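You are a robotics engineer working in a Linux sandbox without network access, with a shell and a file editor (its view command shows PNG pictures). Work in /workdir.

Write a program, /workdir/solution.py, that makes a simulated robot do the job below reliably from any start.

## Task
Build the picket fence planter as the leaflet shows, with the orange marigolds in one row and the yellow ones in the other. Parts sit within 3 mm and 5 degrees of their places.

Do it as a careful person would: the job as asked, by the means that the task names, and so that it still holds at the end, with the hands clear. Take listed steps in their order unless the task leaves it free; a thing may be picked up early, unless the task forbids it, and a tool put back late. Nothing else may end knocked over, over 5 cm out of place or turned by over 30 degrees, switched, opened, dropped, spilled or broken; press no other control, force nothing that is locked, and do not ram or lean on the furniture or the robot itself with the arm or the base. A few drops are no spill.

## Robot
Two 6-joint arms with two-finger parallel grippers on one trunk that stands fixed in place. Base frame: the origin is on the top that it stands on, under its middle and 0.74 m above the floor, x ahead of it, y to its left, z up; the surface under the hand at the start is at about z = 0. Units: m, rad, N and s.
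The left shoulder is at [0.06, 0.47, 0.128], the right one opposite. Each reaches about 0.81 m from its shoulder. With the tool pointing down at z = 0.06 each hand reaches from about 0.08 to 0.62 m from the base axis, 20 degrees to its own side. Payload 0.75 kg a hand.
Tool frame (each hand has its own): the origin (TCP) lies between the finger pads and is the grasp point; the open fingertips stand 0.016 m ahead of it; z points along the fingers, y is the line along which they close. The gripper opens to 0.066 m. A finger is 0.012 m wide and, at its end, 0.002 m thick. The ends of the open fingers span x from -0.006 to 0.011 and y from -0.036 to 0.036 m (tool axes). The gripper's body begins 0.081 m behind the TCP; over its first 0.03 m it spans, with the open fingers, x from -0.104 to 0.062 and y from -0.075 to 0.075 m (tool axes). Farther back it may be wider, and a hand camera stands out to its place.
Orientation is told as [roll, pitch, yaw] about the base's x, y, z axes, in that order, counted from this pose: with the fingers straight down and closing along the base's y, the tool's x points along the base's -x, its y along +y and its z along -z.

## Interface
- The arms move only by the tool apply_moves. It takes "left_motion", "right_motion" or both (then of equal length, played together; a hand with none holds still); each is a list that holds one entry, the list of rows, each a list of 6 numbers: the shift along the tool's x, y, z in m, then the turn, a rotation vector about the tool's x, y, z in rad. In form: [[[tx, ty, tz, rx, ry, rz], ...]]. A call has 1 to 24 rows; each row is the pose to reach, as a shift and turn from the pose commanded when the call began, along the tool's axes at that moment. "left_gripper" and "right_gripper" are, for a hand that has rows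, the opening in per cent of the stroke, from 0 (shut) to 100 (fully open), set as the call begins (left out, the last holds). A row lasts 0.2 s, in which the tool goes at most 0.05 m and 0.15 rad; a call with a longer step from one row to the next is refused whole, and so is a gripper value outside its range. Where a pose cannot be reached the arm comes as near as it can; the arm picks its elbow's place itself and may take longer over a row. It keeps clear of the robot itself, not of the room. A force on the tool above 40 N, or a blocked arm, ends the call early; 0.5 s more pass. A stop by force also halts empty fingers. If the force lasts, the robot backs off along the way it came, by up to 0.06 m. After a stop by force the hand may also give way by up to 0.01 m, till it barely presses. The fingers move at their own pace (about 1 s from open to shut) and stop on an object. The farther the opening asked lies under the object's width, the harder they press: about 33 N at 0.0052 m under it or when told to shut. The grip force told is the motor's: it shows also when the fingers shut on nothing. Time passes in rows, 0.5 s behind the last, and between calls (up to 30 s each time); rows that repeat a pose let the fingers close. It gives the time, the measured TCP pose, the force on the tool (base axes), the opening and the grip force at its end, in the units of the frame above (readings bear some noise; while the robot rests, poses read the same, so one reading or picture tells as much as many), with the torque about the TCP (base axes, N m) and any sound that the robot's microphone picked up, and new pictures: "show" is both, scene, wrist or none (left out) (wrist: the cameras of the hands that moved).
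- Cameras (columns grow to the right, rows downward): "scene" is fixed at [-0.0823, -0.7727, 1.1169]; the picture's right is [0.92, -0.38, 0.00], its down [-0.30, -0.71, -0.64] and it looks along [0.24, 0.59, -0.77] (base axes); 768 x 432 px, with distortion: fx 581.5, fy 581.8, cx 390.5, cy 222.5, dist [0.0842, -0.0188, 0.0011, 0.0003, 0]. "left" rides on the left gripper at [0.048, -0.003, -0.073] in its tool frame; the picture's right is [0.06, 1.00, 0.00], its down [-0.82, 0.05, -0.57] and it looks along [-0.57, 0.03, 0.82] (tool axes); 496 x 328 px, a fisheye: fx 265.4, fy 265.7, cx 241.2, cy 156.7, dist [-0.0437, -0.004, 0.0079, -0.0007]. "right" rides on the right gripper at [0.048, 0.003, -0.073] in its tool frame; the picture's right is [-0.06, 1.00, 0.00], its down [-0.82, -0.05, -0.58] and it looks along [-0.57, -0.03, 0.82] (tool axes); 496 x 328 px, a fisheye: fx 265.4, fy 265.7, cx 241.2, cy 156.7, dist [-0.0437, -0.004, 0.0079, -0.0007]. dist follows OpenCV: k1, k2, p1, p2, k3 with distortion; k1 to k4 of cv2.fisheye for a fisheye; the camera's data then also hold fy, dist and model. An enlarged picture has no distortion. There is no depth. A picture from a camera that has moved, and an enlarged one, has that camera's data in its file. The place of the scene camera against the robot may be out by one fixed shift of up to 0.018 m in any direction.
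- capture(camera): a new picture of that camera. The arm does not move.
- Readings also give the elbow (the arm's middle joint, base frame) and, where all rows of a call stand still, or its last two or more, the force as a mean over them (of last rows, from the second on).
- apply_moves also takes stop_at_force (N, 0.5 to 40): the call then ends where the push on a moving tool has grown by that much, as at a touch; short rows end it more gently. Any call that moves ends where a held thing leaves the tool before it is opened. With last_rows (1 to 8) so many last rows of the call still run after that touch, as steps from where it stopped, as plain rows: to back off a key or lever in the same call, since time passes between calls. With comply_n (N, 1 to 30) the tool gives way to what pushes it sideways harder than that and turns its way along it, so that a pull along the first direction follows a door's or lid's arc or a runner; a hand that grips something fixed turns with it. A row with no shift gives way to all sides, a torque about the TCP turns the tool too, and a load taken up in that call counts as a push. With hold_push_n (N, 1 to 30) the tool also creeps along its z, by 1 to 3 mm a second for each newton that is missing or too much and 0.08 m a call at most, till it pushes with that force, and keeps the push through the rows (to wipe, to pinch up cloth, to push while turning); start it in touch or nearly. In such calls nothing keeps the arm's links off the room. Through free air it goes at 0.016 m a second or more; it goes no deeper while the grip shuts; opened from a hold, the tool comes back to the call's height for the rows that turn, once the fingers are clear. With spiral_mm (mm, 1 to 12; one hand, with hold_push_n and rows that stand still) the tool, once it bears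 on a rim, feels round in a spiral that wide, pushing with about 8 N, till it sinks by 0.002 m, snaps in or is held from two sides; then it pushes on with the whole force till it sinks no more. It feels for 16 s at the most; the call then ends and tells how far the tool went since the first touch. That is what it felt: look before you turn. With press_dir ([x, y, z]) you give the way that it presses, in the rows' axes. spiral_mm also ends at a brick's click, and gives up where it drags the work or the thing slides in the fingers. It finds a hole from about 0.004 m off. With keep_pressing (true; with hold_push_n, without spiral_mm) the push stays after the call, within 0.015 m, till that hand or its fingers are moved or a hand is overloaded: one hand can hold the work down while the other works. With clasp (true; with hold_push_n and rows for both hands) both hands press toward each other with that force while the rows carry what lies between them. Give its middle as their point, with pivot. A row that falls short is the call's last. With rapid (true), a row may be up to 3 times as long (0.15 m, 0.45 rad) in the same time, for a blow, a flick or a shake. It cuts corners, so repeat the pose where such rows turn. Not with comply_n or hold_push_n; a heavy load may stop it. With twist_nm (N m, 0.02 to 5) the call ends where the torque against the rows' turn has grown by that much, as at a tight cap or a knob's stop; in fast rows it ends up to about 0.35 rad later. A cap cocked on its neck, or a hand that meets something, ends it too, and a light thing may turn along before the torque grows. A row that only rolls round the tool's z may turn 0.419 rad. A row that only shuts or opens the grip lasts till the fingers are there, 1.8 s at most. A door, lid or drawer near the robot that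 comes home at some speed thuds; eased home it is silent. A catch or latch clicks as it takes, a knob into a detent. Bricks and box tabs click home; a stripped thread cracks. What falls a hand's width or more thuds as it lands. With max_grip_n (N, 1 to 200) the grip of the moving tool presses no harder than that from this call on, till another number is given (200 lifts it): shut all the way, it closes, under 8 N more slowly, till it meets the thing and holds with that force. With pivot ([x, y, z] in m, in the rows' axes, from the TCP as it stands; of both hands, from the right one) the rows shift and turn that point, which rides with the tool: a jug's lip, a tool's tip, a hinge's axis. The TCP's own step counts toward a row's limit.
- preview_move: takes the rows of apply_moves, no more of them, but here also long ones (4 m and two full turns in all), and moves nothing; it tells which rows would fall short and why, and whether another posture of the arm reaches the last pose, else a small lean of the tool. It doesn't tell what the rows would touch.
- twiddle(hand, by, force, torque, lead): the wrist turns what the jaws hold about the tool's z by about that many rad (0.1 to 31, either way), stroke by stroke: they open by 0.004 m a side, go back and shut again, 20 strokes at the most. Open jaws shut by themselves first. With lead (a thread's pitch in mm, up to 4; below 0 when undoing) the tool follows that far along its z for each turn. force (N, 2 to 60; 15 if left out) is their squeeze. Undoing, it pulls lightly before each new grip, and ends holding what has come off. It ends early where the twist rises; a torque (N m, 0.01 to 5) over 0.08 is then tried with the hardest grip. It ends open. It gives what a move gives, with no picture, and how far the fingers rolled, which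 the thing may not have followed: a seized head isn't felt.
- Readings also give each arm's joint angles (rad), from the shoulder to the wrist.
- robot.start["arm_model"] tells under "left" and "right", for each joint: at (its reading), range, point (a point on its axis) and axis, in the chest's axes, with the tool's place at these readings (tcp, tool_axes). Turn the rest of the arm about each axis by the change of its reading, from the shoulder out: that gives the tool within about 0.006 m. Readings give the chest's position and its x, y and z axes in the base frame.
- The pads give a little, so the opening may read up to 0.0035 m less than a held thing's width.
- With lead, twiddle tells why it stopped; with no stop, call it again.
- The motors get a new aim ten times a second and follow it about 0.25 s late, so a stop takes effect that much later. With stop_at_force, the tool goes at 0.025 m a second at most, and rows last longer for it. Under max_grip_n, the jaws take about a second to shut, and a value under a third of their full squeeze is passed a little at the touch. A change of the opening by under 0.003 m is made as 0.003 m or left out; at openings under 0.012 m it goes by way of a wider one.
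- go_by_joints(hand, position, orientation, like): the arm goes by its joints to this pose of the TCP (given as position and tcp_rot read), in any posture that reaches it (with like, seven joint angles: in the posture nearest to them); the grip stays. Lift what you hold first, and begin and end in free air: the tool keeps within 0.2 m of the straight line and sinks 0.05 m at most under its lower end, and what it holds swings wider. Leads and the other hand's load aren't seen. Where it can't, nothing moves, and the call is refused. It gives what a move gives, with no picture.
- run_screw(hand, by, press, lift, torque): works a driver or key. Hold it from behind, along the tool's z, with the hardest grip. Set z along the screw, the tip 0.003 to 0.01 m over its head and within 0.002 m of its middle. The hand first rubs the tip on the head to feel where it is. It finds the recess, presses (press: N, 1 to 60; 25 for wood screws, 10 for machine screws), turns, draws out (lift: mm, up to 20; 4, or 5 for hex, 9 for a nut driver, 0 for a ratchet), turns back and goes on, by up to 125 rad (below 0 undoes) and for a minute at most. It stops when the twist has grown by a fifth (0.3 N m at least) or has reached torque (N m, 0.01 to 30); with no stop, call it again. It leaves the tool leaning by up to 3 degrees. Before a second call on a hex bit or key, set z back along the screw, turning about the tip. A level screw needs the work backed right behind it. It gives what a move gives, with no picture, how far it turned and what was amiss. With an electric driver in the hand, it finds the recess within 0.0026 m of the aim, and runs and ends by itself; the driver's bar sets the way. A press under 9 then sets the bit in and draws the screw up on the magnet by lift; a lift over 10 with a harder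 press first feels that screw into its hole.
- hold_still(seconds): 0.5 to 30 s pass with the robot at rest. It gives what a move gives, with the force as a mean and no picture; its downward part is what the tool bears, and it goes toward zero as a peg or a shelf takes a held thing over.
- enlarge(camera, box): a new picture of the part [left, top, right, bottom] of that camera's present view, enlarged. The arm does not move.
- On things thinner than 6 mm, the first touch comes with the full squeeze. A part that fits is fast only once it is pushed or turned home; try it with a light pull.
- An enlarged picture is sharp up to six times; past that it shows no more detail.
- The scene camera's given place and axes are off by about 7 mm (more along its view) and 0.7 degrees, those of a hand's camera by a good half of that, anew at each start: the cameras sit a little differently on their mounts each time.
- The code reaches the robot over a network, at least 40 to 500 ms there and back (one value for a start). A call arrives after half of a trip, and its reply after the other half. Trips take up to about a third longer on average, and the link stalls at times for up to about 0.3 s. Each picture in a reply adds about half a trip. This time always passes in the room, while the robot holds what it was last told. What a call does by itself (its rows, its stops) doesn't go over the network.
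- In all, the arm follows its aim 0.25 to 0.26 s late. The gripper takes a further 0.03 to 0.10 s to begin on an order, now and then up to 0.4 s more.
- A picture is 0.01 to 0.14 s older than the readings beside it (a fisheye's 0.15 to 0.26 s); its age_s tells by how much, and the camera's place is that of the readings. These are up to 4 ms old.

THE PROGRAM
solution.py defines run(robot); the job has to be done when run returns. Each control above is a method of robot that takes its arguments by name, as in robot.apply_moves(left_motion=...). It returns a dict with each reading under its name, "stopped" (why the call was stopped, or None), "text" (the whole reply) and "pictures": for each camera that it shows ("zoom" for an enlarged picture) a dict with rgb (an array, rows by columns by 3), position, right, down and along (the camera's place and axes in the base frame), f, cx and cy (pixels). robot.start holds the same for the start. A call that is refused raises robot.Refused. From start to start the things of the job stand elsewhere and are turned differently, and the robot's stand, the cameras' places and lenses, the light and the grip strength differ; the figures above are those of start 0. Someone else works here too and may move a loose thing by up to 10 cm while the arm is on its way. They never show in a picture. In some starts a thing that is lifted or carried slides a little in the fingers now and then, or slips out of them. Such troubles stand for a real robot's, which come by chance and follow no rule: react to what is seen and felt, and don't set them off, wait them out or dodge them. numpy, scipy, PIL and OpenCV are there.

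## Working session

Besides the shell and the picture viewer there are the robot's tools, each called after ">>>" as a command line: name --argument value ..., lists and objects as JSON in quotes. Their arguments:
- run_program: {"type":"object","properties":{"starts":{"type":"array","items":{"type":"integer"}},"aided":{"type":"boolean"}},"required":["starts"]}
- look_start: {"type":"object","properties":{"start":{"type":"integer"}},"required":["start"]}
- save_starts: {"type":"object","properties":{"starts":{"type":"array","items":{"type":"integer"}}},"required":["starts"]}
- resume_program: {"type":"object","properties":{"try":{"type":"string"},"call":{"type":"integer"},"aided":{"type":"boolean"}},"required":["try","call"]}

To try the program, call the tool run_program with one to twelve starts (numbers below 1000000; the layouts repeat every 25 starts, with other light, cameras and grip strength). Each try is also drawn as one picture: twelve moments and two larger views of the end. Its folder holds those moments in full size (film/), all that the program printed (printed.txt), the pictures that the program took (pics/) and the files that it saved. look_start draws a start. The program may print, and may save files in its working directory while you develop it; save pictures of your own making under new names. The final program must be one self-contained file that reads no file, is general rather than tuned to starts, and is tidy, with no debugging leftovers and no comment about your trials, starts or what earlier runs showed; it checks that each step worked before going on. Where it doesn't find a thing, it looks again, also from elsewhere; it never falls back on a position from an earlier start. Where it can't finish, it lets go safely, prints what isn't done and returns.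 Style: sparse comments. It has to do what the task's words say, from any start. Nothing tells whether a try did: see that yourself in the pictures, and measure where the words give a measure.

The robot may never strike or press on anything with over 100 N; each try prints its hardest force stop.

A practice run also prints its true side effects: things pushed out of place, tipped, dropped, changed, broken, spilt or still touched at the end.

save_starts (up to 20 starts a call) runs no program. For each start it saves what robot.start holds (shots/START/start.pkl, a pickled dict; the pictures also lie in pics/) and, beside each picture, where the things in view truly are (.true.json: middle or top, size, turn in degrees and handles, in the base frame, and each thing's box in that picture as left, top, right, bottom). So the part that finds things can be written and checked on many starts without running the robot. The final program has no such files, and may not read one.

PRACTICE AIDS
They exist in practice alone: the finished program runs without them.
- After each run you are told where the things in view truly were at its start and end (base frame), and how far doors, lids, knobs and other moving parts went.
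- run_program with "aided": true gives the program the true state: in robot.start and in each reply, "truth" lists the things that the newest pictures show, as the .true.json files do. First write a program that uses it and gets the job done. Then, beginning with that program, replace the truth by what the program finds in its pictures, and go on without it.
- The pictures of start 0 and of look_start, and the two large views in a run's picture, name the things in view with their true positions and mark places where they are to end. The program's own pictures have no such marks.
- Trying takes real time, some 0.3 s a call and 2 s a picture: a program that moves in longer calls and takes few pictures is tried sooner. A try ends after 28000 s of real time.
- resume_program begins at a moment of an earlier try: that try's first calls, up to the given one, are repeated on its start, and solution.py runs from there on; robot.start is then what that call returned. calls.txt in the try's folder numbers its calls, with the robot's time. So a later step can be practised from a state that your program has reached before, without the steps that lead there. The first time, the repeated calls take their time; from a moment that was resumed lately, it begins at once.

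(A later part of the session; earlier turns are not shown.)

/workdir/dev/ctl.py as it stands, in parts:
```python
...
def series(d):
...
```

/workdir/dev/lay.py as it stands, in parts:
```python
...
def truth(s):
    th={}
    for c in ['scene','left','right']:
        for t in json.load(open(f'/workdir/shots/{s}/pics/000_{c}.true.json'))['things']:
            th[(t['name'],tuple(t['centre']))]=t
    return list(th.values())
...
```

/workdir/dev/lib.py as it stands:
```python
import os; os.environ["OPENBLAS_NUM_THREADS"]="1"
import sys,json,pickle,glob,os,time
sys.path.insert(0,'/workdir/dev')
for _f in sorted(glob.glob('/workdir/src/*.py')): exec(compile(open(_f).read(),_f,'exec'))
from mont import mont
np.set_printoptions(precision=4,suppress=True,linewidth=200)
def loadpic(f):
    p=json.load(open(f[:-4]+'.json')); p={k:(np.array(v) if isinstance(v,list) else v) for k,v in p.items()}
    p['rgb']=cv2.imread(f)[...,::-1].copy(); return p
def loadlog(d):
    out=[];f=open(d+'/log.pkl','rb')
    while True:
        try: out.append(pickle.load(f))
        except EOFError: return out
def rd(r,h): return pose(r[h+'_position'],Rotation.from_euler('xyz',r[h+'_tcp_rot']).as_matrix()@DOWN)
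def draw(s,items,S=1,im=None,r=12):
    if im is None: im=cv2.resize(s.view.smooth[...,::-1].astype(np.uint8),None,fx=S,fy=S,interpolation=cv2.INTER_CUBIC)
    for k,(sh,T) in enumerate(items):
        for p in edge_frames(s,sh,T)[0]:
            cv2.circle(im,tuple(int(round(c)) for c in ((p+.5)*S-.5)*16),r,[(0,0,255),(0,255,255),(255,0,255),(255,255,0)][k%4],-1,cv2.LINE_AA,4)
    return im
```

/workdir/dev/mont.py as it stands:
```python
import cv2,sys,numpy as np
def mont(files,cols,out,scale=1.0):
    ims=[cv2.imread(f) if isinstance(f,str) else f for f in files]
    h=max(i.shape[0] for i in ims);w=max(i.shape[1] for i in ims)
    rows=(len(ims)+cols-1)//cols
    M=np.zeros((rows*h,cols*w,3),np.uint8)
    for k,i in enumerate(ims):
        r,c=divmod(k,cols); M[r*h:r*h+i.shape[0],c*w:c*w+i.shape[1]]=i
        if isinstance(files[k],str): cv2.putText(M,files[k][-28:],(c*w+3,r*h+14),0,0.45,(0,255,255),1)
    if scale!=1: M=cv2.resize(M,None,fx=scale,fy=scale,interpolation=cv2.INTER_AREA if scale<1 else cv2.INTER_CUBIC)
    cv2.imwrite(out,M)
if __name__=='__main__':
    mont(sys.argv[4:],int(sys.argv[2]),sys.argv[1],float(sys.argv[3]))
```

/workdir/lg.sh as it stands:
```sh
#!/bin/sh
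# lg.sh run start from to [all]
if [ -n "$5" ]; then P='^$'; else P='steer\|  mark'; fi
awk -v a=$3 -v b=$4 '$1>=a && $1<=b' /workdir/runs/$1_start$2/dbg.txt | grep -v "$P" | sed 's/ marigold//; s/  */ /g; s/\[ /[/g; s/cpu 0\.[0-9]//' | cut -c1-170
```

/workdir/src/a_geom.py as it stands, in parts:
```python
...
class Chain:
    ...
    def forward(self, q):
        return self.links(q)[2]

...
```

```bash
cd /workdir && sed -n 641,648p runs/015_start2/calls.txt | cut -c1-400; echo; sed -n 484,492p runs/015_start4/calls.txt | cut -c1-400; cd dev; cat > t1.py <<'E'
from ctl import *
np.set_printoptions(precision=2,suppress=True,linewidth=200)
for s,h,a,b in ((2,'right',1128,1150),(4,'right',756,768),(5,'left',1050,1068)):
    d='/workdir/runs/015_start%d'%s
    S=series(d);L=[l for l in loadlog(d)[1:] if 'left_position' in l[2]]
    ch,R=S[h]
    for r,l in zip(R,L):
        if r['C'] and a<r['t']<b:
            print(s,h,r['t0'],r['t'],len(r['C']),'c0',r['c0'],'c',r['c'],'q',r['q'])
            if len(r['C'])==24:
                for c in r['C'][::2]: print('     ',c,ch.forward(c)[:3,3])
    print([k for k in l[2]])
E
python t1.py; cd ..; ./lg.sh 015 4 740 790;  ./lg.sh 015 5 1030 1075
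```

```text
641 1133.5 s apply_moves
642 1134.7 s apply_moves
643 1140.4 s apply_moves
644 1141.8 s apply_moves
645 1142.2 s enlarge
646 1147.5 s apply_moves
647 1150.7 s apply_moves
648 1151.1 s enlarge

484 773.1 s apply_moves
485 774.3 s apply_moves
486 775.4 s apply_moves
487 776.5 s apply_moves
488 777.4 s apply_moves
489 778.2 s apply_moves
490 779.7 s apply_moves
491 781.1 s apply_moves
492 782.0 s apply_moves
2 right 1141.8 1147.5 24 c0 [ 0.62  0.5   0.81  0.23  1.53 -2.68] c [ 0.13 -0.31  1.56  0.57  1.03 -1.87] q [-0.35 -0.77  1.39  0.76  0.97 -2.06]
      [ 0.63  0.43  0.81  0.23  1.53 -2.68] [ 0.47 -0.12  0.29]
      [ 0.58  0.27  0.85  0.24  1.48 -2.61] [ 0.46 -0.15  0.37]
      [ 0.48  0.09  0.95  0.26  1.37 -2.49] [ 0.46 -0.2   0.43]
      [ 0.39 -0.08  1.04  0.28  1.27 -2.36] [ 0.44 -0.26  0.49]
      [ 0.29 -0.25  1.14  0.29  1.16 -2.24] [ 0.41 -0.31  0.54]
      [ 0.2  -0.43  1.23  0.31  1.06 -2.11] [ 0.37 -0.35  0.58]
      [ 0.1  -0.6   1.33  0.33  0.96 -1.99] [ 0.32 -0.39  0.62]
      [ 0.01 -0.77  1.42  0.35  0.85 -1.87] [ 0.27 -0.42  0.64]
      [-0.02 -0.79  1.48  0.38  0.83 -1.81] [ 0.27 -0.42  0.63]
      [ 0.03 -0.65  1.5   0.44  0.89 -1.83] [ 0.34 -0.4   0.58]
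      [ 0.07 -0.52  1.53  0.49  0.94 -1.85] [ 0.39 -0.37  0.52]
      [ 0.11 -0.38  1.55  0.54  1.   -1.86] [ 0.42 -0.34  0.45]
['stopped', 't', 'left_position', 'left_tcp_rot', 'left_wrist_force', 'left_moment', 'left_finger_gap', 'left_finger_force', 'left_joint angles', 'left_elbow', 'right_position', 'right_tcp_rot', 'right_wrist_force', 'right_moment', 'right_finger_gap', 'right_finger_force', 'right_joint angles', 'right_elbow', 'right hand out of reach, approached as far as the arm can', "right joints allow a turn about the tool's z of", 'chest position', 'chest axes', 'pictures']
4 right 755.1 761.6 24 c0 [ 0.09 -0.5   2.39 -0.21  1.3  -1.24] c [-1.38  0.04  2.39  0.55  1.45 -2.78] q [-1.38  0.04  2.38  0.55  1.46 -2.78]
      [-0.01 -0.56  2.34 -0.18  1.3  -1.28] [ 0.26 -0.51  0.15]
      [-0.21 -0.68  2.24 -0.11  1.3  -1.36] [ 0.26 -0.53  0.21]
      [-0.4  -0.8   2.14 -0.04  1.3  -1.44] [ 0.25 -0.56  0.27]
      [-0.6  -0.92  2.04  0.03  1.29 -1.52] [ 0.23 -0.58  0.34]
      [-0.79 -1.04  1.94  0.1   1.29 -1.61] [ 0.19 -0.58  0.4 ]
      [-0.89 -0.88  2.02  0.17  1.32 -1.8 ] [ 0.21 -0.61  0.34]
      [-0.99 -0.73  2.09  0.25  1.35 -2.  ] [ 0.22 -0.63  0.28]
      [-1.09 -0.57  2.17  0.32  1.37 -2.19] [ 0.22 -0.64  0.22]
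      [-1.19 -0.42  2.24  0.4   1.4  -2.39] [ 0.21 -0.64  0.17]
      [-1.28 -0.26  2.32  0.47  1.42 -2.58] [ 0.2  -0.63  0.12]
      [-1.38 -0.11  2.39  0.55  1.45 -2.78] [ 0.19 -0.61  0.09]
      [-1.38  0.04  2.39  0.55  1.45 -2.78] [ 0.19 -0.6   0.07]
4 right 761.6 766.9 24 c0 [-1.38  0.04  2.39  0.55  1.45 -2.78] c [ 2.84 -0.87  2.14 -2.73  2.52 -0.46] q [-1.12 -1.15  2.18  0.97  1.14 -2.03]
      [-1.38 -0.06  2.39  0.55  1.45 -2.78] [ 0.19 -0.61  0.09]
      [-1.38 -0.27  2.39  0.55  1.45 -2.78] [ 0.19 -0.61  0.12]
      [-1.27 -0.39  2.36  0.54  1.36 -2.62] [ 0.21 -0.62  0.14]
      [-1.16 -0.51  2.33  0.53  1.28 -2.47] [ 0.23 -0.63  0.17]
      [-1.06 -0.63  2.3   0.51  1.2  -2.31] [ 0.25 -0.62  0.21]
      [-0.95 -0.75  2.27  0.5   1.12 -2.16] [ 0.27 -0.61  0.25]
      [-0.85 -0.88  2.24  0.49  1.03 -2.  ] [ 0.27 -0.59  0.3 ]
      [-0.74 -1.    2.22  0.48  0.95 -1.85] [ 0.27 -0.56  0.35]
      [-0.63 -1.12  2.19  0.47  0.87 -1.69] [ 0.26 -0.53  0.4 ]
      [ 2.61 -1.08  2.16 -2.46  2.62 -0.59] [ 0.23 -0.5   0.45]
      [ 2.72 -0.93  2.13 -2.62  2.55 -0.59] [ 0.19 -0.47  0.49]
      [ 2.83 -0.78  2.1  -2.74  2.47 -0.55] [ 0.13 -0.44  0.53]
['stopped', 't', 'left_position', 'left_tcp_rot', 'left_wrist_force', 'left_moment', 'left_finger_gap', 'left_finger_force', 'left_joint angles', 'left_elbow', 'right_position', 'right_tcp_rot', 'right_wrist_force', 'right_moment', 'right_finger_gap', 'right_finger_force', 'right_joint angles', 'right_elbow', "left joints allow a turn about the tool's z of", 'chest position', 'chest axes', 'stops so far', 'pictures']
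5 left 1049.3 1050.1 1 c0 [-1.5   0.9   0.99  1.24  1.39 -1.84] c [-1.5   0.91  1.    1.24  1.38 -1.84] q [-1.5   0.91  0.99  1.24  1.39 -1.84]
5 left 1050.1 1050.8 1 c0 [-1.5   0.91  1.    1.24  1.38 -1.84] c [-1.5   0.92  1.    1.25  1.37 -1.86] q [-1.5   0.92  1.    1.24  1.38 -1.84]
5 left 1050.8 1051.6 1 c0 [-1.5   0.92  1.    1.25  1.37 -1.86] c [-1.5   0.91  1.01  1.25  1.37 -1.87] q [-1.5   0.92  1.    1.25  1.37 -1.85]
5 left 1051.6 1052.3 1 c0 [-1.5   0.91  1.01  1.25  1.37 -1.87] c [-1.5   0.91  1.    1.25  1.37 -1.87] q [-1.5   0.92  1.    1.25  1.37 -1.85]
5 left 1052.3 1053.3 1 c0 [-1.5   0.91  1.    1.25  1.37 -1.87] c [-1.5   0.91  1.    1.25  1.37 -1.87] q [-1.5   0.92  1.    1.25  1.37 -1.85]
5 left 1053.3 1054.5 3 c0 [-1.5   0.91  1.    1.25  1.37 -1.87] c [-1.52  0.88  1.02  1.25  1.38 -1.87] q [-1.51  0.92  1.    1.24  1.39 -1.85]
5 left 1054.5 1055.4 2 c0 [-1.52  0.88  1.02  1.25  1.38 -1.87] c [-1.54  0.87  1.03  1.24  1.4  -1.88] q [-1.53  0.92  1.01  1.24  1.41 -1.85]
5 left 1055.4 1056.4 2 c0 [-1.54  0.87  1.03  1.24  1.4  -1.88] c [-1.55  0.86  1.04  1.23  1.42 -1.88] q [-1.55  0.9   1.02  1.23  1.42 -1.86]
5 left 1056.4 1057.5 3 c0 [-1.55  0.86  1.04  1.23  1.42 -1.88] c [-1.57  0.84  1.02  1.23  1.44 -1.87] q [-1.57  0.89  1.02  1.23  1.44 -1.86]
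5 left 1057.5 1058.5 2 c0 [-1.57  0.84  1.02  1.23  1.44 -1.87] c [-1.59  0.84  1.02  1.22  1.45 -1.87] q [-1.59  0.88  1.02  1.22  1.45 -1.86]
5 left 1058.5 1059.5 2 c0 [-1.59  0.84  1.02  1.22  1.45 -1.87] c [-1.61  0.83  1.02  1.21  1.47 -1.87] q [-1.61  0.88  1.02  1.21  1.47 -1.86]
5 left 1059.5 1060.5 2 c0 [-1.61  0.83  1.02  1.21  1.47 -1.87] c [-1.62  0.83  1.02  1.21  1.49 -1.87] q [-1.62  0.87  1.01  1.21  1.49 -1.86]
5 left 1060.5 1061.4 2 c0 [-1.62  0.83  1.02  1.21  1.49 -1.87] c [-1.64  0.83  1.01  1.2   1.51 -1.87] q [-1.64  0.87  1.01  1.21  1.51 -1.86]
5 left 1061.4 1063.4 2 c0 [-1.64  0.83  1.01  1.2   1.51 -1.87] c [-1.66  0.83  1.01  1.2   1.53 -1.86] q [-1.64  0.87  1.01  1.2   1.52 -1.86]
5 left 1063.4 1064.2 3 c0 [-1.66  0.83  1.01  1.2   1.53 -1.86] c [-1.68  0.83  0.99  1.19  1.55 -1.86] q [-1.64  0.87  1.01  1.2   1.52 -1.86]
5 left 1064.2 1064.9 3 c0 [-1.68  0.83  0.99  1.19  1.55 -1.86] c [-1.71  0.83  0.98  1.18  1.58 -1.85] q [-1.64  0.87  1.01  1.2   1.52 -1.86]
5 left 1064.9 1067.0 2 c0 [-1.71  0.83  0.98  1.18  1.58 -1.85] c [-1.71  0.84  0.98  1.18  1.58 -1.85] q [-1.64  0.86  1.01  1.2   1.52 -1.86]
5 left 1067.0 1067.7 3 c0 [-1.71  0.84  0.98  1.18  1.58 -1.85] c [-1.74  0.84  0.96  1.17  1.61 -1.84] q [-1.64  0.87  1.01  1.2   1.53 -1.86]
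['stopped', 't', 'left_position', 'left_tcp_rot', 'left_wrist_force', 'left_moment', 'left_finger_gap', 'left_finger_force', 'left_joint angles', 'left_elbow', 'right_position', 'right_tcp_rot', 'right_wrist_force', 'right_moment', 'right_finger_gap', 'right_finger_force', 'right_joint angles', 'right_elbow', "left joints allow a turn about the tool's z of", 'chest position', 'chest axes', 'pictures']
 744 c474 check orange OK sh 0.87 n 172 last 0.89/92 tries 2 [-2.9 0.1 -0.5 27. 66.5 9.4] fit035.jpg
 744 c474 check -> SEATED orange 
 744 c474 pick -> right orange cost 0.44 tip[6. 0. 93.] z[0.99 0. -0.12] x[-0.1 0. -1. ] w5 at [179. -482. -8.] 
 752 c476 jaws -> right gap 65.9 
 762 c480 locate orange OK sh 0.93 n 257 last 0.90/124 tries 2 [-9.1 2.1 -0.7 15.9 49.5 69.8] fit036.jpg
 762 c480 pick -> right orange cost 0.34 tip[6. 0. 95.] z[0.99 0. 0.12] x[0.1 0. -1. ] w5 at [177. -479. 1.] 
 771 c483 locate orange OK sh 0.93 n 257 last 0.00/0 tries 2 [0. 0. -0. 0. 0. 0.] fit037.jpg
 773 c484 jaws -> right gap 18.1 
 778 c489 !! stopped in row 2 (right hand): the force on the tool passed its limit at 47 N (the readings are from after the stop); the commanded pose is now the measured 
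 778 c489 TROUBLE the right arm stopped: stopped in row 2 (right hand): the force on the tool passed its limit at 47 N (the readings are from after the stop); the command
 786 c494 pick -> right orange cost 0.34 tip[6. 0. 95.] z[0.99 0. 0.12] x[0.1 0. -1. ] w5 at [177. -479. 1.] 
 788 c495 jaws -> right gap 65.6 
1040 c652 measure_load yellow OK sh 0.75 n 130 last 0.62/42 tries 2 [-1.6 -0.1 1.5 -23. 5.6 6.6] fit050.jpg
1045 c658 measure_load yellow OK sh 0.62 n 143 last 0.80/13 tries 8 [0. -0. 0.2 15.4 -2.9 -13.1] fit051.jpg
1053 c668 jaws -> left gap 12.4 
1058 c673 TROUBLE the left arm finds no way
1061 c676 pick -> right yellow cost 0.48 tip[6. 0. 62.] z[0.94 0. -0.34] x[-0.3 0. -0.9] w5 at [310. -410. 4.] cpu 1.0
1061 c676 TROUBLE the left arm finds no way
1065 c679 pick -> right yellow cost 0.48 tip[6. 0. 62.] z[0.94 0. -0.34] x[-0.3 0. -0.9] w5 at [310. -410. 4.] cpu 1.0
1065 c679 TROUBLE the left arm finds no way
1068 c682 pick -> right yellow cost 0.48 tip[6. 0. 62.] z[0.94 0. -0.34] x[-0.3 0. -0.9] w5 at [310. -410. 4.] cpu 1.0
1068 c682 TROUBLE the left arm finds no way
1073 c685 pick -> right yellow cost 0.48 tip[6. 0. 62.] z[0.94 0. -0.34] x[-0.3 0. -0.9] w5 at [310. -410. 4.] cpu 1.0
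1073 c685 TROUBLE the left arm finds no way
```

```bash
cd /workdir/dev; cat > t1.py <<'E'
from ctl import *
from collections import Counter
np.set_printoptions(precision=2,suppress=True,linewidth=200)
for s in (2,0,4,5):
    d='/workdir/runs/015_start%d'%s
    L=loadlog(d);base=set(L[0][2])|{'stopped'}
    C=Counter()
    for n,a,r in L[1:]:
        for k in r:
            if k not in base:
                C[k]+=1
                if C[k]<=2 and 'allow' not in k: print(s,r.get('t'),k,str(r[k])[:400])
        if r.get('stopped'): print(r['stopped'])
    print(C)
E
python t1.py; cd ..; ./lg.sh 015 0 180 215; ./lg.sh 015 0 1120 1200
```

```text
2 None 1.29 times; it has an f, cx and cy of its own 
2 None 1.28 times; it has an f, cx and cy of its own 
2 None taken 
2 None taken 
2 None 2.01 times; it has an f, cx and cy of its own 
2 None 2.07 times; it has an f, cx and cy of its own 
2 None 3.02 times; it has an f, cx and cy of its own 
2 None 1.34 times; it has an f, cx and cy of its own 
2 None 1.72 times; it has an f, cx and cy of its own 
2 None 1.84 times; it has an f, cx and cy of its own 
2 None 1.76 times; it has an f, cx and cy of its own 
2 None 2.32 times; it has an f, cx and cy of its own 
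2 None 1.92 times; it has an f, cx and cy of its own 
2 None 2.09 times; it has an f, cx and cy of its own 
2 None 2.09 times; it has an f, cx and cy of its own 
2 None 1.59 times; it has an f, cx and cy of its own 
2 None 1.48 times; it has an f, cx and cy of its own 
2 None 1.87 times; it has an f, cx and cy of its own 
2 None 2.85 times; it has an f, cx and cy of its own 
2 None 2.84 times; it has an f, cx and cy of its own 
2 None 2.49 times; it has an f, cx and cy of its own 
2 None 3.00 times; it has an f, cx and cy of its own 
2 None 1.47 times; it has an f, cx and cy of its own 
2 211.2 left_mean force [0.84, 0.05, 0.27]
2 211.2 right_mean force [-4.26, -3.23, 0.71]
2 223.3 left_mean force [0.64, -0.13, -0.06]
2 223.3 right_mean force [5.28, 4.36, 2.35]
2 None 1.61 times; it has an f, cx and cy of its own 
2 None 1.68 times; it has an f, cx and cy of its own 
2 None 1.28 times; it has an f, cx and cy of its own 
2 None 1.63 times; it has an f, cx and cy of its own 
2 None 1.65 times; it has an f, cx and cy of its own 
2 None 1.93 times; it has an f, cx and cy of its own 
2 None 1.93 times; it has an f, cx and cy of its own 
2 None 1.58 times; it has an f, cx and cy of its own 
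2 None 2.01 times; it has an f, cx and cy of its own 
2 None 1.73 times; it has an f, cx and cy of its own 
2 None 1.25 times; it has an f, cx and cy of its own 
2 None 1.82 times; it has an f, cx and cy of its own 
2 None 1.50 times; it has an f, cx and cy of its own 
2 None 1.56 times; it has an f, cx and cy of its own 
2 None 1.86 times; it has an f, cx and cy of its own 
2 None 1.45 times; it has an f, cx and cy of its own 
2 None 2.18 times; it has an f, cx and cy of its own 
2 None 1.73 times; it has an f, cx and cy of its own 
2 None 1.27 times; it has an f, cx and cy of its own 
2 None 2.04 times; it has an f, cx and cy of its own 
2 None 2.14 times; it has an f, cx and cy of its own 
2 None 2.13 times; it has an f, cx and cy of its own 
2 None 2.13 times; it has an f, cx and cy of its own 
2 None 1.76 times; it has an f, cx and cy of its own 
2 None 3.45 times; it has an f, cx and cy of its own 
2 None 2.92 times; it has an f, cx and cy of its own 
2 None 2.51 times; it has an f, cx and cy of its own 
2 None 1.48 times; it has an f, cx and cy of its own 
2 None 1.55 times; it has an f, cx and cy of its own 
2 None 1.63 times; it has an f, cx and cy of its own 
2 None 1.75 times; it has an f, cx and cy of its own 
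2 None 1.25 times; it has an f, cx and cy of its own 
2 None 3.29 times; it has an f, cx and cy of its own 
2 None 3.15 times; it has an f, cx and cy of its own 
2 None 2.33 times; it has an f, cx and cy of its own 
2 None 2.08 times; it has an f, cx and cy of its own 
2 None 2.04 times; it has an f, cx and cy of its own 
2 None 2.12 times; it has an f, cx and cy of its own 
2 None 2.12 times; it has an f, cx and cy of its own 
2 None 2.26 times; it has an f, cx and cy of its own 
2 None 2.19 times; it has an f, cx and cy of its own 
2 None 1.37 times; it has an f, cx and cy of its own 
2 None 1.10 times; it has an f, cx and cy of its own 
2 None 1.39 times; it has an f, cx and cy of its own 
2 None 1.54 times; it has an f, cx and cy of its own 
2 None 1.72 times; it has an f, cx and cy of its own 
2 None 1.39 times; it has an f, cx and cy of its own 
2 None 2.23 times; it has an f, cx and cy of its own 
2 None 1.31 times; it has an f, cx and cy of its own 
2 None 1.27 times; it has an f, cx and cy of its own 
2 None 1.37 times; it has an f, cx and cy of its own 
2 None 1.55 times; it has an f, cx and cy of its own 
2 None 2.02 times; it has an f, cx and cy of its own 
2 None 1.92 times; it has an f, cx and cy of its own 
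2 None 1.41 times; it has an f, cx and cy of its own 
2 None 1.18 times; it has an f, cx and cy of its own 
2 None 1.16 times; it has an f, cx and cy of its own 
2 None 1.42 times; it has an f, cx and cy of its own 
2 None 1.80 times; it has an f, cx and cy of its own 
2 None 1.75 times; it has an f, cx and cy of its own 
2 None 2.53 times; it has an f, cx and cy of its own 
2 None 2.33 times; it has an f, cx and cy of its own 
2 None 1.80 times; it has an f, cx and cy of its own 
2 None 1.52 times; it has an f, cx and cy of its own 
2 None 1.97 times; it has an f, cx and cy of its own 
2 None 1.94 times; it has an f, cx and cy of its own 
2 1147.5 right hand out of reach, approached as far as the arm can row 16 (row 16: the arm can't take that pose from this posture; short by 0.029 m and 0.105 rad)
2 None 1.88 times; it has an f, cx and cy of its own 
2 None 2.82 times; it has an f, cx and cy of its own 
2 None 2.39 times; it has an f, cx and cy of its own 
2 None 1.85 times; it has an f, cx and cy of its own 
2 None 0.85 times; it has an f, cx and cy of its own 
2 1212.9 right hand out of reach, approached as far as the arm can row 7 (row 7: the arm is stretched; short by 0.015 m and 0.122 rad)
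2 None 2.19 times; it has an f, cx and cy of its own 
2 None 2.48 times; it has an f, cx and cy of its own 
2 None 0.83 times; it has an f, cx and cy of its own 
2 None 2.21 times; it has an f, cx and cy of its own 
2 None 0.81 times; it has an f, cx and cy of its own 
2 None 0.85 times; it has an f, cx and cy of its own 
2 None 1.51 times; it has an f, cx and cy of its own 
2 None 1.65 times; it has an f, cx and cy of its own 
2 None 0.89 times; it has an f, cx and cy of its own 
2 None 1.67 times; it has an f, cx and cy of its own 
2 None 3.58 times; it has an f, cx and cy of its own 
2 None 2.06 times; it has an f, cx and cy of its own 
Counter({"right joints allow a turn about the tool's z of": 351, "left joints allow a turn about the tool's z of": 327, 'taken': 68, 'left_mean force': 49, 'right_mean force': 49, 'right hand out of reach, approached as far as the arm can': 24, '2.04 times; it has an f, cx and cy of its own': 4, '1.28 times; it has an f, cx and cy of its own': 3, '2.01 times; it has an f, cx and cy of its own': 3, '1.72 times; it has an f, cx and cy of its own': 3, '1.92 times; it has an f, cx and cy of its own': 3, '1.65 times; it has an f, cx and cy of its own': 3, '1.93 times; it has an f, cx and cy of its own': 3, '1.55 times; it has an f, cx and cy of its own': 3, '1.76 times; it has an f, cx and cy of its own': 2, '2.09 times; it has an f, cx and cy of its own': 2, '1.48 times; it has an f, cx and cy of its own': 2, '1.63 times; it has an f, cx and cy of its own': 2, '1.73 times; it has an f, cx and cy of its own': 2, '1.25 times; it has an f, cx and cy of its own': 2, '1.27 times; it has an f, cx and cy of its own': 2, '2.13 times; it has an f, cx and cy of its own': 2, '1.75 times; it has an f, cx and cy of its own': 2, '2.33 times; it has an f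, cx and cy of its own': 2, '2.12 times; it has an f, cx and cy of its own': 2, '2.19 times; it has an f, cx and cy of its own': 2, '1.37 times; it has an f, cx and cy of its own': 2, '1.39 times; it has an f, cx and cy of its own': 2, '1.80 times; it has an f, cx and cy of its own': 2, '0.85 times; it has an f, cx and cy of its own': 2, '1.29 times; it has an f, cx and cy of its own': 1, '2.07 times; it has an f, cx and cy of its own': 1, '3.02 times; it has an f, cx and cy of its own': 1, '1.34 times; it has an f, cx and cy of its own': 1, '1.84 times; it has an f, cx and cy of its own': 1, '2.32 times; it has an f, cx and cy of its own': 1, '1.59 times; it has an f, cx and cy of its own': 1, '1.87 times; it has an f, cx and cy of its own': 1, '2.85 times; it has an f, cx and cy of its own': 1, '2.84 times; it has an f, cx and cy of its own': 1, '2.49 times; it has an f, cx and cy of its own': 1, '3.00 times; it has an f, cx and cy of its own': 1, '1.47 times; it has an f, cx and cy of its own': 1, '1.61 times; it has an f, cx and cy of its own': 1, '1.68 times; it has an f, cx and cy of its own': 1, '1.58 times; it has an f, cx and cy of its own': 1, '1.82 times; it has an f, cx and cy of its own': 1, '1.50 times; it has an f, cx and cy of its own': 1, '1.56 times; it has an f, cx and cy of its own': 1, '1.86 times; it has an f, cx and cy of its own': 1, '1.45 times; it has an f, cx and cy of its own': 1, '2.18 times; it has an f, cx and cy of its own': 1, '2.14 times; it has an f, cx and cy of its own': 1, '3.45 times; it has an f, cx and cy of its own': 1, '2.92 times; it has an f, cx and cy of its own': 1, '2.51 times; it has an f, cx and cy of its own': 1, '3.29 times; it has an f, cx and cy of its own': 1, '3.15 times; it has an f, cx and cy of its own': 1, '2.08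 times; it has an f, cx and cy of its own': 1, '2.26 times; it has an f, cx and cy of its own': 1, '1.10 times; it has an f, cx and cy of its own': 1, '1.54 times; it has an f, cx and cy of its own': 1, '2.23 times; it has an f, cx and cy of its own': 1, '1.31 times; it has an f, cx and cy of its own': 1, '2.02 times; it has an f, cx and cy of its own': 1, '1.41 times; it has an f, cx and cy of its own': 1, '1.18 times; it has an f, cx and cy of its own': 1, '1.16 times; it has an f, cx and cy of its own': 1, '1.42 times; it has an f, cx and cy of its own': 1, '2.53 times; it has an f, cx and cy of its own': 1, '1.52 times; it has an f, cx and cy of its own': 1, '1.97 times; it has an f, cx and cy of its own': 1, '1.94 times; it has an f, cx and cy of its own': 1, '1.88 times; it has an f, cx and cy of its own': 1, '2.82 times; it has an f, cx and cy of its own': 1, '2.39 times; it has an f, cx and cy of its own': 1, '1.85 times; it has an f, cx and cy of its own': 1, '2.48 times; it has an f, cx and cy of its own': 1, '0.83 times; it has an f, cx and cy of its own': 1, '2.21 times; it has an f, cx and cy of its own': 1, '0.81 times; it has an f, cx and cy of its own': 1, '1.51 times; it has an f, cx and cy of its own': 1, '0.89 times; it has an f, cx and cy of its own': 1, '1.67 times; it has an f, cx and cy of its own': 1, '3.58 times; it has an f, cx and cy of its own': 1, '2.06 times; it has an f, cx and cy of its own': 1})
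0 None 1.28 times; it has an f, cx and cy of its own 
0 None 1.29 times; it has an f, cx and cy of its own 
0 None taken 
0 None taken 
0 None 1.95 times; it has an f, cx and cy of its own 
0 None 2.37 times; it has an f, cx and cy of its own 
0 None 2.06 times; it has an f, cx and cy of its own 
0 None 1.23 times; it has an f, cx and cy of its own 
0 None 1.47 times; it has an f, cx and cy of its own 
0 None 1.96 times; it has an f, cx and cy of its own 
0 None 1.80 times; it has an f, cx and cy of its own 
0 None 2.00 times; it has an f, cx and cy of its own 
0 None 1.93 times; it has an f, cx and cy of its own 
0 None 1.93 times; it has an f, cx and cy of its own 
0 None 2.26 times; it has an f, cx and cy of its own 
0 None 1.43 times; it has an f, cx and cy of its own 
0 None 1.70 times; it has an f, cx and cy of its own 
0 None 1.58 times; it has an f, cx and cy of its own 
0 None 2.99 times; it has an f, cx and cy of its own 
0 158.8 left_mean force [1.31, -0.28, 0.41]
0 158.8 right_mean force [7.71, 0.46, 1.94]
0 None 2.98 times; it has an f, cx and cy of its own 
0 None 1.72 times; it has an f, cx and cy of its own 
0 None 1.74 times; it has an f, cx and cy of its own 
0 None 1.24 times; it has an f, cx and cy of its own 
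0 193.3 left_mean force [0.84, -0.14, 0.08]
0 193.3 right_mean force [3.25, 2.7, 1.05]
0 None 1.70 times; it has an f, cx and cy of its own 
0 None 1.63 times; it has an f, cx and cy of its own 
0 None 1.83 times; it has an f, cx and cy of its own 
0 None 1.83 times; it has an f, cx and cy of its own 
0 None 1.59 times; it has an f, cx and cy of its own 
0 None 2.15 times; it has an f, cx and cy of its own 
0 None 1.77 times; it has an f, cx and cy of its own 
0 None 1.25 times; it has an f, cx and cy of its own 
0 None 2.13 times; it has an f, cx and cy of its own 
0 None 1.53 times; it has an f, cx and cy of its own 
0 None 1.58 times; it has an f, cx and cy of its own 
0 None 1.80 times; it has an f, cx and cy of its own 
0 None 2.04 times; it has an f, cx and cy of its own 
0 None 2.15 times; it has an f, cx and cy of its own 
0 None 1.77 times; it has an f, cx and cy of its own 
0 None 1.23 times; it has an f, cx and cy of its own 
0 None 1.62 times; it has an f, cx and cy of its own 
0 None 1.56 times; it has an f, cx and cy of its own 
0 None 1.68 times; it has an f, cx and cy of its own 
0 None 1.81 times; it has an f, cx and cy of its own 
0 None 1.59 times; it has an f, cx and cy of its own 
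0 None 3.05 times; it has an f, cx and cy of its own 
0 None 3.29 times; it has an f, cx and cy of its own 
0 None 2.44 times; it has an f, cx and cy of its own 
0 None 1.48 times; it has an f, cx and cy of its own 
0 None 1.34 times; it has an f, cx and cy of its own 
0 None 1.42 times; it has an f, cx and cy of its own 
0 None 1.86 times; it has an f, cx and cy of its own 
0 None 0.96 times; it has an f, cx and cy of its own 
0 None 3.41 times; it has an f, cx and cy of its own 
0 None 3.61 times; it has an f, cx and cy of its own 
0 None 2.36 times; it has an f, cx and cy of its own 
0 None 2.24 times; it has an f, cx and cy of its own 
0 None 2.07 times; it has an f, cx and cy of its own 
0 None 2.09 times; it has an f, cx and cy of its own 
0 None 2.09 times; it has an f, cx and cy of its own 
0 None 1.82 times; it has an f, cx and cy of its own 
0 None 2.23 times; it has an f, cx and cy of its own 
0 None 1.97 times; it has an f, cx and cy of its own 
0 None 1.33 times; it has an f, cx and cy of its own 
0 None 1.14 times; it has an f, cx and cy of its own 
0 None 1.46 times; it has an f, cx and cy of its own 
0 None 1.85 times; it has an f, cx and cy of its own 
0 None 1.98 times; it has an f, cx and cy of its own 
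0 None 1.54 times; it has an f, cx and cy of its own 
0 None 2.58 times; it has an f, cx and cy of its own 
0 None 2.95 times; it has an f, cx and cy of its own 
0 None 1.43 times; it has an f, cx and cy of its own 
0 None 1.17 times; it has an f, cx and cy of its own 
0 None 1.07 times; it has an f, cx and cy of its own 
0 None 1.32 times; it has an f, cx and cy of its own 
0 None 1.60 times; it has an f, cx and cy of its own 
0 None 2.28 times; it has an f, cx and cy of its own 
0 None 2.29 times; it has an f, cx and cy of its own 
0 None 1.16 times; it has an f, cx and cy of its own 
0 None 1.17 times; it has an f, cx and cy of its own 
0 None 1.48 times; it has an f, cx and cy of its own 
0 None 1.87 times; it has an f, cx and cy of its own 
< truncated lines 200-346 >
... '1.41 times; it has an f, cx and cy of its own': 1, '1.86 times; it has an f, cx and cy of its own': 1, '2.48 times; it has an f, cx and cy of its own': 1, '1.95 times; it has an f, cx and cy of its own': 1, '1.73 times; it has an f, cx and cy of its own': 1, '1.09 times; it has an f, cx and cy of its own': 1, '2.70 times; it has an f, cx and cy of its own': 1, '2.96 times; it has an f, cx and cy of its own': 1, '1.20 times; it has an f, cx and cy of its own': 1, '1.75 times; it has an f, cx and cy of its own': 1, '1.82 times; it has an f, cx and cy of its own': 1, '1.64 times; it has an f, cx and cy of its own': 1, '1.31 times; it has an f, cx and cy of its own': 1, '1.71 times; it has an f, cx and cy of its own': 1, '1.38 times; it has an f, cx and cy of its own': 1, '3.13 times; it has an f, cx and cy of its own': 1, '2.75 times; it has an f, cx and cy of its own': 1, '2.44 times; it has an f, cx and cy of its own': 1, '1.49 times; it has an f, cx and cy of its own': 1, '1.50 times; it has an f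, cx and cy of its own': 1, '1.56 times; it has an f, cx and cy of its own': 1, '3.21 times; it has an f, cx and cy of its own': 1, '3.29 times; it has an f, cx and cy of its own': 1, '2.50 times; it has an f, cx and cy of its own': 1, '2.12 times; it has an f, cx and cy of its own': 1, '2.29 times; it has an f, cx and cy of its own': 1, '2.39 times; it has an f, cx and cy of its own': 1, '1.11 times; it has an f, cx and cy of its own': 1, '1.03 times; it has an f, cx and cy of its own': 1, '1.26 times; it has an f, cx and cy of its own': 1, '1.53 times; it has an f, cx and cy of its own': 1, '1.81 times; it has an f, cx and cy of its own': 1, '2.03 times; it has an f, cx and cy of its own': 1, '1.10 times; it has an f, cx and cy of its own': 1, '1.83 times; it has an f, cx and cy of its own': 1, '2.13 times; it has an f, cx and cy of its own': 1, '2.19 times; it has an f, cx and cy of its own': 1, '1.57 times; it has an f, cx and cy of its own': 1, '2.00 times; it has an f, cx and cy of its own': 1, 'right hand out of reach, approached as far as the arm can': 1, '0.77 times; it has an f, cx and cy of its own': 1, 'stopped in row 2 (right hand)': 1, '2.10 times; it has an f, cx and cy of its own': 1, '1.89 times; it has an f, cx and cy of its own': 1, '1.29 times; it has an f, cx and cy of its own': 1, '1.60 times; it has an f, cx and cy of its own': 1, '2.33 times; it has an f, cx and cy of its own': 1, '2.76 times; it has an f, cx and cy of its own': 1, '2.43 times; it has an f, cx and cy of its own': 1, '2.14 times; it has an f, cx and cy of its own': 1, '1.63 times; it has an f, cx and cy of its own': 1, '2.92 times; it has an f, cx and cy of its own': 1, '2.53 times; it has an f, cx and cy of its own': 1, '1.54 times; it has an f, cx and cy of its own': 1, '1.25 times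; it has an f, cx and cy of its own': 1, '1.47 times; it has an f, cx and cy of its own': 1, '1.66 times; it has an f, cx and cy of its own': 1, '2.57 times; it has an f, cx and cy of its own': 1, '3.85 times; it has an f, cx and cy of its own': 1, '1.43 times; it has an f, cx and cy of its own': 1})
5 None 1.28 times; it has an f, cx and cy of its own 
5 None 1.28 times; it has an f, cx and cy of its own 
5 None taken 
5 None taken 
5 16.8 left_mean force [0.72, -0.35, 3.8]
5 16.8 right_mean force [4.26, 0.15, 0.83]
5 None 2.01 times; it has an f, cx and cy of its own 
5 None 3.07 times; it has an f, cx and cy of its own 
5 None 1.92 times; it has an f, cx and cy of its own 
5 None 1.22 times; it has an f, cx and cy of its own 
5 None 1.80 times; it has an f, cx and cy of its own 
5 None 0.98 times; it has an f, cx and cy of its own 
5 None 3.09 times; it has an f, cx and cy of its own 
5 122.0 left_mean force [6.59, 0.99, -0.27]
5 122.0 right_mean force [-0.13, 0.19, -0.22]
5 None 2.32 times; it has an f, cx and cy of its own 
5 None 1.93 times; it has an f, cx and cy of its own 
5 None 2.07 times; it has an f, cx and cy of its own 
5 None 2.16 times; it has an f, cx and cy of its own 
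5 None 1.41 times; it has an f, cx and cy of its own 
5 None 1.45 times; it has an f, cx and cy of its own 
5 None 1.57 times; it has an f, cx and cy of its own 
5 None 4.60 times; it has an f, cx and cy of its own 
5 None 2.84 times; it has an f, cx and cy of its own 
5 None 1.58 times; it has an f, cx and cy of its own 
5 None 1.75 times; it has an f, cx and cy of its own 
5 None 1.24 times; it has an f, cx and cy of its own 
5 None 1.66 times; it has an f, cx and cy of its own 
5 None 1.62 times; it has an f, cx and cy of its own 
5 None 1.79 times; it has an f, cx and cy of its own 
5 None 1.80 times; it has an f, cx and cy of its own 
5 None 1.55 times; it has an f, cx and cy of its own 
5 None 2.17 times; it has an f, cx and cy of its own 
5 None 2.04 times; it has an f, cx and cy of its own 
5 None 1.12 times; it has an f, cx and cy of its own 
5 None 1.70 times; it has an f, cx and cy of its own 
5 None 1.50 times; it has an f, cx and cy of its own 
5 None 1.59 times; it has an f, cx and cy of its own 
5 None 1.92 times; it has an f, cx and cy of its own 
5 None 1.65 times; it has an f, cx and cy of its own 
5 None 2.17 times; it has an f, cx and cy of its own 
5 None 1.76 times; it has an f, cx and cy of its own 
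5 None 1.31 times; it has an f, cx and cy of its own 
5 None 1.72 times; it has an f, cx and cy of its own 
5 None 1.46 times; it has an f, cx and cy of its own 
5 None 1.51 times; it has an f, cx and cy of its own 
5 None 1.81 times; it has an f, cx and cy of its own 
5 None 1.56 times; it has an f, cx and cy of its own 
5 None 3.28 times; it has an f, cx and cy of its own 
5 None 2.81 times; it has an f, cx and cy of its own 
5 None 2.49 times; it has an f, cx and cy of its own 
5 None 1.38 times; it has an f, cx and cy of its own 
5 None 1.60 times; it has an f, cx and cy of its own 
5 None 1.66 times; it has an f, cx and cy of its own 
5 None 1.68 times; it has an f, cx and cy of its own 
5 None 1.69 times; it has an f, cx and cy of its own 
5 None 3.26 times; it has an f, cx and cy of its own 
5 None 3.22 times; it has an f, cx and cy of its own 
5 None 2.41 times; it has an f, cx and cy of its own 
5 None 2.06 times; it has an f, cx and cy of its own 
5 None 2.04 times; it has an f, cx and cy of its own 
5 None 2.11 times; it has an f, cx and cy of its own 
5 None 2.11 times; it has an f, cx and cy of its own 
5 None 1.79 times; it has an f, cx and cy of its own 
5 None 2.01 times; it has an f, cx and cy of its own 
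5 None 2.73 times; it has an f, cx and cy of its own 
5 None 1.35 times; it has an f, cx and cy of its own 
5 None 1.17 times; it has an f, cx and cy of its own 
5 None 1.54 times; it has an f, cx and cy of its own 
5 None 1.85 times; it has an f, cx and cy of its own 
5 None 1.40 times; it has an f, cx and cy of its own 
5 None 2.46 times; it has an f, cx and cy of its own 
5 None 1.91 times; it has an f, cx and cy of its own 
5 None 1.30 times; it has an f, cx and cy of its own 
5 None 1.35 times; it has an f, cx and cy of its own 
5 None 1.39 times; it has an f, cx and cy of its own 
5 None 1.61 times; it has an f, cx and cy of its own 
5 None 1.94 times; it has an f, cx and cy of its own 
5 None 1.56 times; it has an f, cx and cy of its own 
5 None 2.36 times; it has an f, cx and cy of its own 
5 None 1.95 times; it has an f, cx and cy of its own 
5 None 1.77 times; it has an f, cx and cy of its own 
5 None 1.29 times; it has an f, cx and cy of its own 
5 None 1.12 times; it has an f, cx and cy of its own 
5 None 1.43 times; it has an f, cx and cy of its own 
5 None 1.08 times; it has an f, cx and cy of its own 
5 None 1.14 times; it has an f, cx and cy of its own 
5 None 1.40 times; it has an f, cx and cy of its own 
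5 None 1.71 times; it has an f, cx and cy of its own 
5 None 2.96 times; it has an f, cx and cy of its own 
5 None 2.46 times; it has an f, cx and cy of its own 
5 None 1.77 times; it has an f, cx and cy of its own 
5 None 1.57 times; it has an f, cx and cy of its own 
5 None 1.33 times; it has an f, cx and cy of its own 
5 None 1.82 times; it has an f, cx and cy of its own 
5 None 1.69 times; it has an f, cx and cy of its own 
5 None 2.79 times; it has an f, cx and cy of its own 
5 None 3.52 times; it has an f, cx and cy of its own 
5 None 1.72 times; it has an f, cx and cy of its own 
5 None 1.23 times; it has an f, cx and cy of its own 
5 None 1.94 times; it has an f, cx and cy of its own 
5 None 1.97 times; it has an f, cx and cy of its own 
5 1063.4 the left forearm leant on something, up to 4 N 
5 1064.2 left hand out of reach, approached as far as the arm can row 1 (row 1: the arm would meet the robot's body; short by 0.007 m and 0.0 rad)
5 1064.9 left hand out of reach, approached as far as the arm can row 1 (row 1: the arm would meet the robot's body; short by 0.009 m and 0.0 rad)
Counter({"left joints allow a turn about the tool's z of": 298, "right joints allow a turn about the tool's z of": 279, 'left_mean force': 41, 'right_mean force': 41, 'taken': 18, 'left hand out of reach, approached as far as the arm can': 4, '1.28 times; it has an f, cx and cy of its own': 3, '1.57 times; it has an f, cx and cy of its own': 3, '1.66 times; it has an f, cx and cy of its own': 3, '2.01 times; it has an f, cx and cy of its own': 2, '1.92 times; it has an f, cx and cy of its own': 2, '1.80 times; it has an f, cx and cy of its own': 2, '1.79 times; it has an f, cx and cy of its own': 2, '2.17 times; it has an f, cx and cy of its own': 2, '2.04 times; it has an f, cx and cy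 of its own': 2, '1.12 times; it has an f, cx and cy of its own': 2, '1.72 times; it has an f, cx and cy of its own': 2, '1.56 times; it has an f, cx and cy of its own': 2, '1.69 times; it has an f, cx and cy of its own': 2, '2.11 times; it has an f, cx and cy of its own': 2, '1.35 times; it has an f, cx and cy of its own': 2, '1.40 times; it has an f, cx and cy of its own': 2, '2.46 times; it has an f, cx and cy of its own': 2, '1.94 times; it has an f, cx and cy of its own': 2, '1.77 times; it has an f, cx and cy of its own': 2, '3.07 times; it has an f, cx and cy of its own': 1, '1.22 times; it has an f, cx and cy of its own': 1, '0.98 times; it has an f, cx and cy of its own': 1, '3.09 times; it has an f, cx and cy of its own': 1, '2.32 times; it has an f, cx and cy of its own': 1, '1.93 times; it has an f, cx and cy of its own': 1, '2.07 times; it has an f, cx and cy of its own': 1, '2.16 times; it has an f, cx and cy of its own': 1, '1.41 times; it has an f, cx and cy of its own': 1, '1.45 times; it has an f, cx and cy of its own': 1, '4.60 times; it has an f, cx and cy of its own': 1, '2.84 times; it has an f, cx and cy of its own': 1, '1.58 times; it has an f, cx and cy of its own': 1, '1.75 times; it has an f, cx and cy of its own': 1, '1.24 times; it has an f, cx and cy of its own': 1, '1.62 times; it has an f, cx and cy of its own': 1, '1.55 times; it has an f, cx and cy of its own': 1, '1.70 times; it has an f, cx and cy of its own': 1, '1.50 times; it has an f, cx and cy of its own': 1, '1.59 times; it has an f, cx and cy of its own': 1, '1.65 times; it has an f, cx and cy of its own': 1, '1.76 times; it has an f, cx and cy of its own': 1, '1.31 times; it has an f, cx and cy of its own': 1, '1.46 times; it has an f, cx and cy of its own': 1, '1.51 times; it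 has an f, cx and cy of its own': 1, '1.81 times; it has an f, cx and cy of its own': 1, '3.28 times; it has an f, cx and cy of its own': 1, '2.81 times; it has an f, cx and cy of its own': 1, '2.49 times; it has an f, cx and cy of its own': 1, '1.38 times; it has an f, cx and cy of its own': 1, '1.60 times; it has an f, cx and cy of its own': 1, '1.68 times; it has an f, cx and cy of its own': 1, '3.26 times; it has an f, cx and cy of its own': 1, '3.22 times; it has an f, cx and cy of its own': 1, '2.41 times; it has an f, cx and cy of its own': 1, '2.06 times; it has an f, cx and cy of its own': 1, '2.73 times; it has an f, cx and cy of its own': 1, '1.17 times; it has an f, cx and cy of its own': 1, '1.54 times; it has an f, cx and cy of its own': 1, '1.85 times; it has an f, cx and cy of its own': 1, '1.91 times; it has an f, cx and cy of its own': 1, '1.30 times; it has an f, cx and cy of its own': 1, '1.39 times; it has an f, cx and cy of its own': 1, '1.61 times; it has an f, cx and cy of its own': 1, '2.36 times; it has an f, cx and cy of its own': 1, '1.95 times; it has an f, cx and cy of its own': 1, '1.29 times; it has an f, cx and cy of its own': 1, '1.43 times; it has an f, cx and cy of its own': 1, '1.08 times; it has an f, cx and cy of its own': 1, '1.14 times; it has an f, cx and cy of its own': 1, '1.71 times; it has an f, cx and cy of its own': 1, '2.96 times; it has an f, cx and cy of its own': 1, '1.33 times; it has an f, cx and cy of its own': 1, '1.82 times; it has an f, cx and cy of its own': 1, '2.79 times; it has an f, cx and cy of its own': 1, '3.52 times; it has an f, cx and cy of its own': 1, '1.23 times; it has an f, cx and cy of its own': 1, '1.97 times; it has an f, cx and cy of its own': 1, 'the left forearm leant on something, up to 4 N':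 1})
 181 c89 locate stem block OK sh 0.89 n 432 last 0.97/251 tries 2 [0.3 0.3 -0.1 4.6 2.1 -2.1] fit001.jpg
 181 c89 pick -> right stem block cost 0.01 tip[0. 0. 15.] z[0. 0. -1.] x[-1. 0. 0.] w56 at [423. -112. -0.] 
 185 c91 locate stem block OK sh 0.85 n 581 last 0.92/149 tries 2 [-0. -0.2 0.1 -1. 0.1 0.7] fit002.jpg
 193 c98 jaws -> right gap 55.0 
 199 c103 insert right cost 0.00 stop -1 at [0. 0. 12.]
 199 c103 TROUBLE the right arm finds no way
 200 c104 jaws -> right gap 55.0 
 200 c104 insert right cost 0.00 stop -1 at [0. 0. 12.]
1125 c673 jaws -> right gap 66.0 
1135 c677 locate yellow OK sh 0.93 n 184 last 0.92/84 tries 2 [-9.1 3.8 2.1 20.1 77.5 0. ] fit052.jpg
1135 c677 pick -> right yellow cost 1.30 tip[6. 0. 98.] z[0.97 0. 0.26] x[0.3 0. -1. ] w35 at [400. -54. 4.] cpu 1.1
1140 c679 locate yellow OK sh 0.92 n 242 last 0.91/58 tries 2 [0. 0. 0. 1.2 -1.1 -0. ] fit053.jpg
1141 c680 jaws -> right gap 52.0 
1152 c689 jaws -> right gap 26.7 
1154 c690 jaws -> right gap 52.0 
1159 c695 TROUBLE the fingers missed the yellow
1159 c695 pick -> right yellow cost 1.30 tip[6. 0. 98.] z[0.97 0. 0.26] x[0.3 0. -1. ] w35 at [400. -53. 4.] cpu 1.1
1161 c696 jaws -> right gap 66.0 
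1169 c700 locate yellow OK sh 0.94 n 200 last 0.91/100 tries 2 [-0.2 -0.1 -0.2 -8.3 2.9 31.8] fit054.jpg
1169 c700 pick -> right yellow cost 1.30 tip[6. 0. 98.] z[0.97 0. 0.26] x[0.3 0. -1. ] w35 at [400. -54. 4.] cpu 1.1
1174 c702 locate yellow OK sh 0.93 n 258 last 0.93/58 tries 2 [0. -0. -0.1 0.4 -0.2 36.4] fit055.jpg
1175 c703 jaws -> right gap 52.0 
1184 c710 jaws -> right gap 26.0 
1186 c711 jaws -> right gap 52.0 
1191 c716 TROUBLE the fingers missed the yellow
1191 c716 pick -> right yellow cost 1.30 tip[6. 0. 98.] z[0.97 0. 0.26] x[0.3 0. -1. ] w35 at [400. -54. 4.] cpu 1.1
1193 c717 jaws -> right gap 66.0 
```

```bash
cd /workdir/dev
cat lib.py | head -40; python - <<'E'
from lay import truth
for t in truth(0):
    if 'mari' in t['name']: print(t)
E
ls ../runs/015_start2/pics | sed -n '60,200p' | tr '\n' ' ' | cut -c1-300; grep -n enlarge ../runs/015_start2/calls.txt | awk '$2>1045 && $2<1180' | tr '\n' ' '
```

```text
import os; os.environ["OPENBLAS_NUM_THREADS"]="1"
import sys,json,pickle,glob,os,time
sys.path.insert(0,'/workdir/dev')
for _f in sorted(glob.glob('/workdir/src/*.py')): exec(compile(open(_f).read(),_f,'exec'))
from mont import mont
np.set_printoptions(precision=4,suppress=True,linewidth=200)
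def loadpic(f):
    p=json.load(open(f[:-4]+'.json')); p={k:(np.array(v) if isinstance(v,list) else v) for k,v in p.items()}
    p['rgb']=cv2.imread(f)[...,::-1].copy(); return p
def loadlog(d):
    out=[];f=open(d+'/log.pkl','rb')
    while True:
        try: out.append(pickle.load(f))
        except EOFError: return out
def rd(r,h): return pose(r[h+'_position'],Rotation.from_euler('xyz',r[h+'_tcp_rot']).as_matrix()@DOWN)
def draw(s,items,S=1,im=None,r=12):
    if im is None: im=cv2.resize(s.view.smooth[...,::-1].astype(np.uint8),None,fx=S,fy=S,interpolation=cv2.INTER_CUBIC)
    for k,(sh,T) in enumerate(items):
        for p in edge_frames(s,sh,T)[0]:
            cv2.circle(im,tuple(int(round(c)) for c in ((p+.5)*S-.5)*16),r,[(0,0,255),(0,255,255),(255,0,255),(255,255,0)][k%4],-1,cv2.LINE_AA,4)
    return im
{'name': 'plastic marigold', 'centre': [0.435, 0.203, 0.012], 'size': [0.036, 0.036, 0.11], 'yaw': -24.0, 'tilt': 82, 'foot_top_z': [-0.014, 0.037], 'box': [410, 81, 449, 117]}
{'name': 'plastic marigold', 'centre': [0.333, 0.332, 0.01], 'size': [0.036, 0.036, 0.14], 'yaw': 48.0, 'tilt': 83, 'foot_top_z': [-0.02, 0.04], 'box': [452, 1, 524, 102]}
{'name': 'plastic marigold', 'centre': [0.425, -0.004, 0.011], 'size': [0.036, 0.036, 0.11], 'yaw': 156.0, 'tilt': 82, 'foot_top_z': [-0.018, 0.04], 'box': [270, 75, 349, 113]}
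{'name': 'plastic marigold', 'centre': [0.157, -0.287, 0.011], 'size': [0.036, 0.036, 0.14], 'yaw': -119.0, 'tilt': 83, 'foot_top_z': [-0.016, 0.037], 'box': [28, -108, 105, -7]}
{'name': 'plastic marigold', 'centre': [0.103, -0.039, 0.011], 'size': [0.036, 0.036, 0.11], 'yaw': -169.0, 'tilt': 82, 'foot_top_z': [-0.018, 0.04]}
{'name': 'plastic marigold', 'centre': [0.402, -0.249, 0.01], 'size': [0.036, 0.036, 0.14], 'yaw': 142.0, 'tilt': 83, 'foot_top_z': [-0.02, 0.04], 'box': [78, 57, 169, 128]}
074_zoom.png 079_zoom.json 079_zoom.png 082_zoom.json 082_zoom.png 084_zoom.json 084_zoom.png 088_zoom.json 088_zoom.png 091_zoom.json 091_zoom.png 093_zoom.json 093_zoom.png 096_zoom.json 096_zoom.png 098_zoom.json 098_zoom.png 101_zoom.json 101_zoom.png 103_zoom.json 103_zoom.png 106_zoom.json 106
586:586 1047.9 s enlarge 589:589 1056.8 s enlarge 591:591 1061.7 s enlarge 610:610 1095.9 s enlarge 612:612 1101.0 s enlarge 618:618 1108.0 s enlarge 645:645 1142.2 s enlarge 648:648 1151.1 s enlarge 652:652 1162.9 s enlarge 654:654 1169.2 s enlarge 657:657 1176.4 s enlarge 
```

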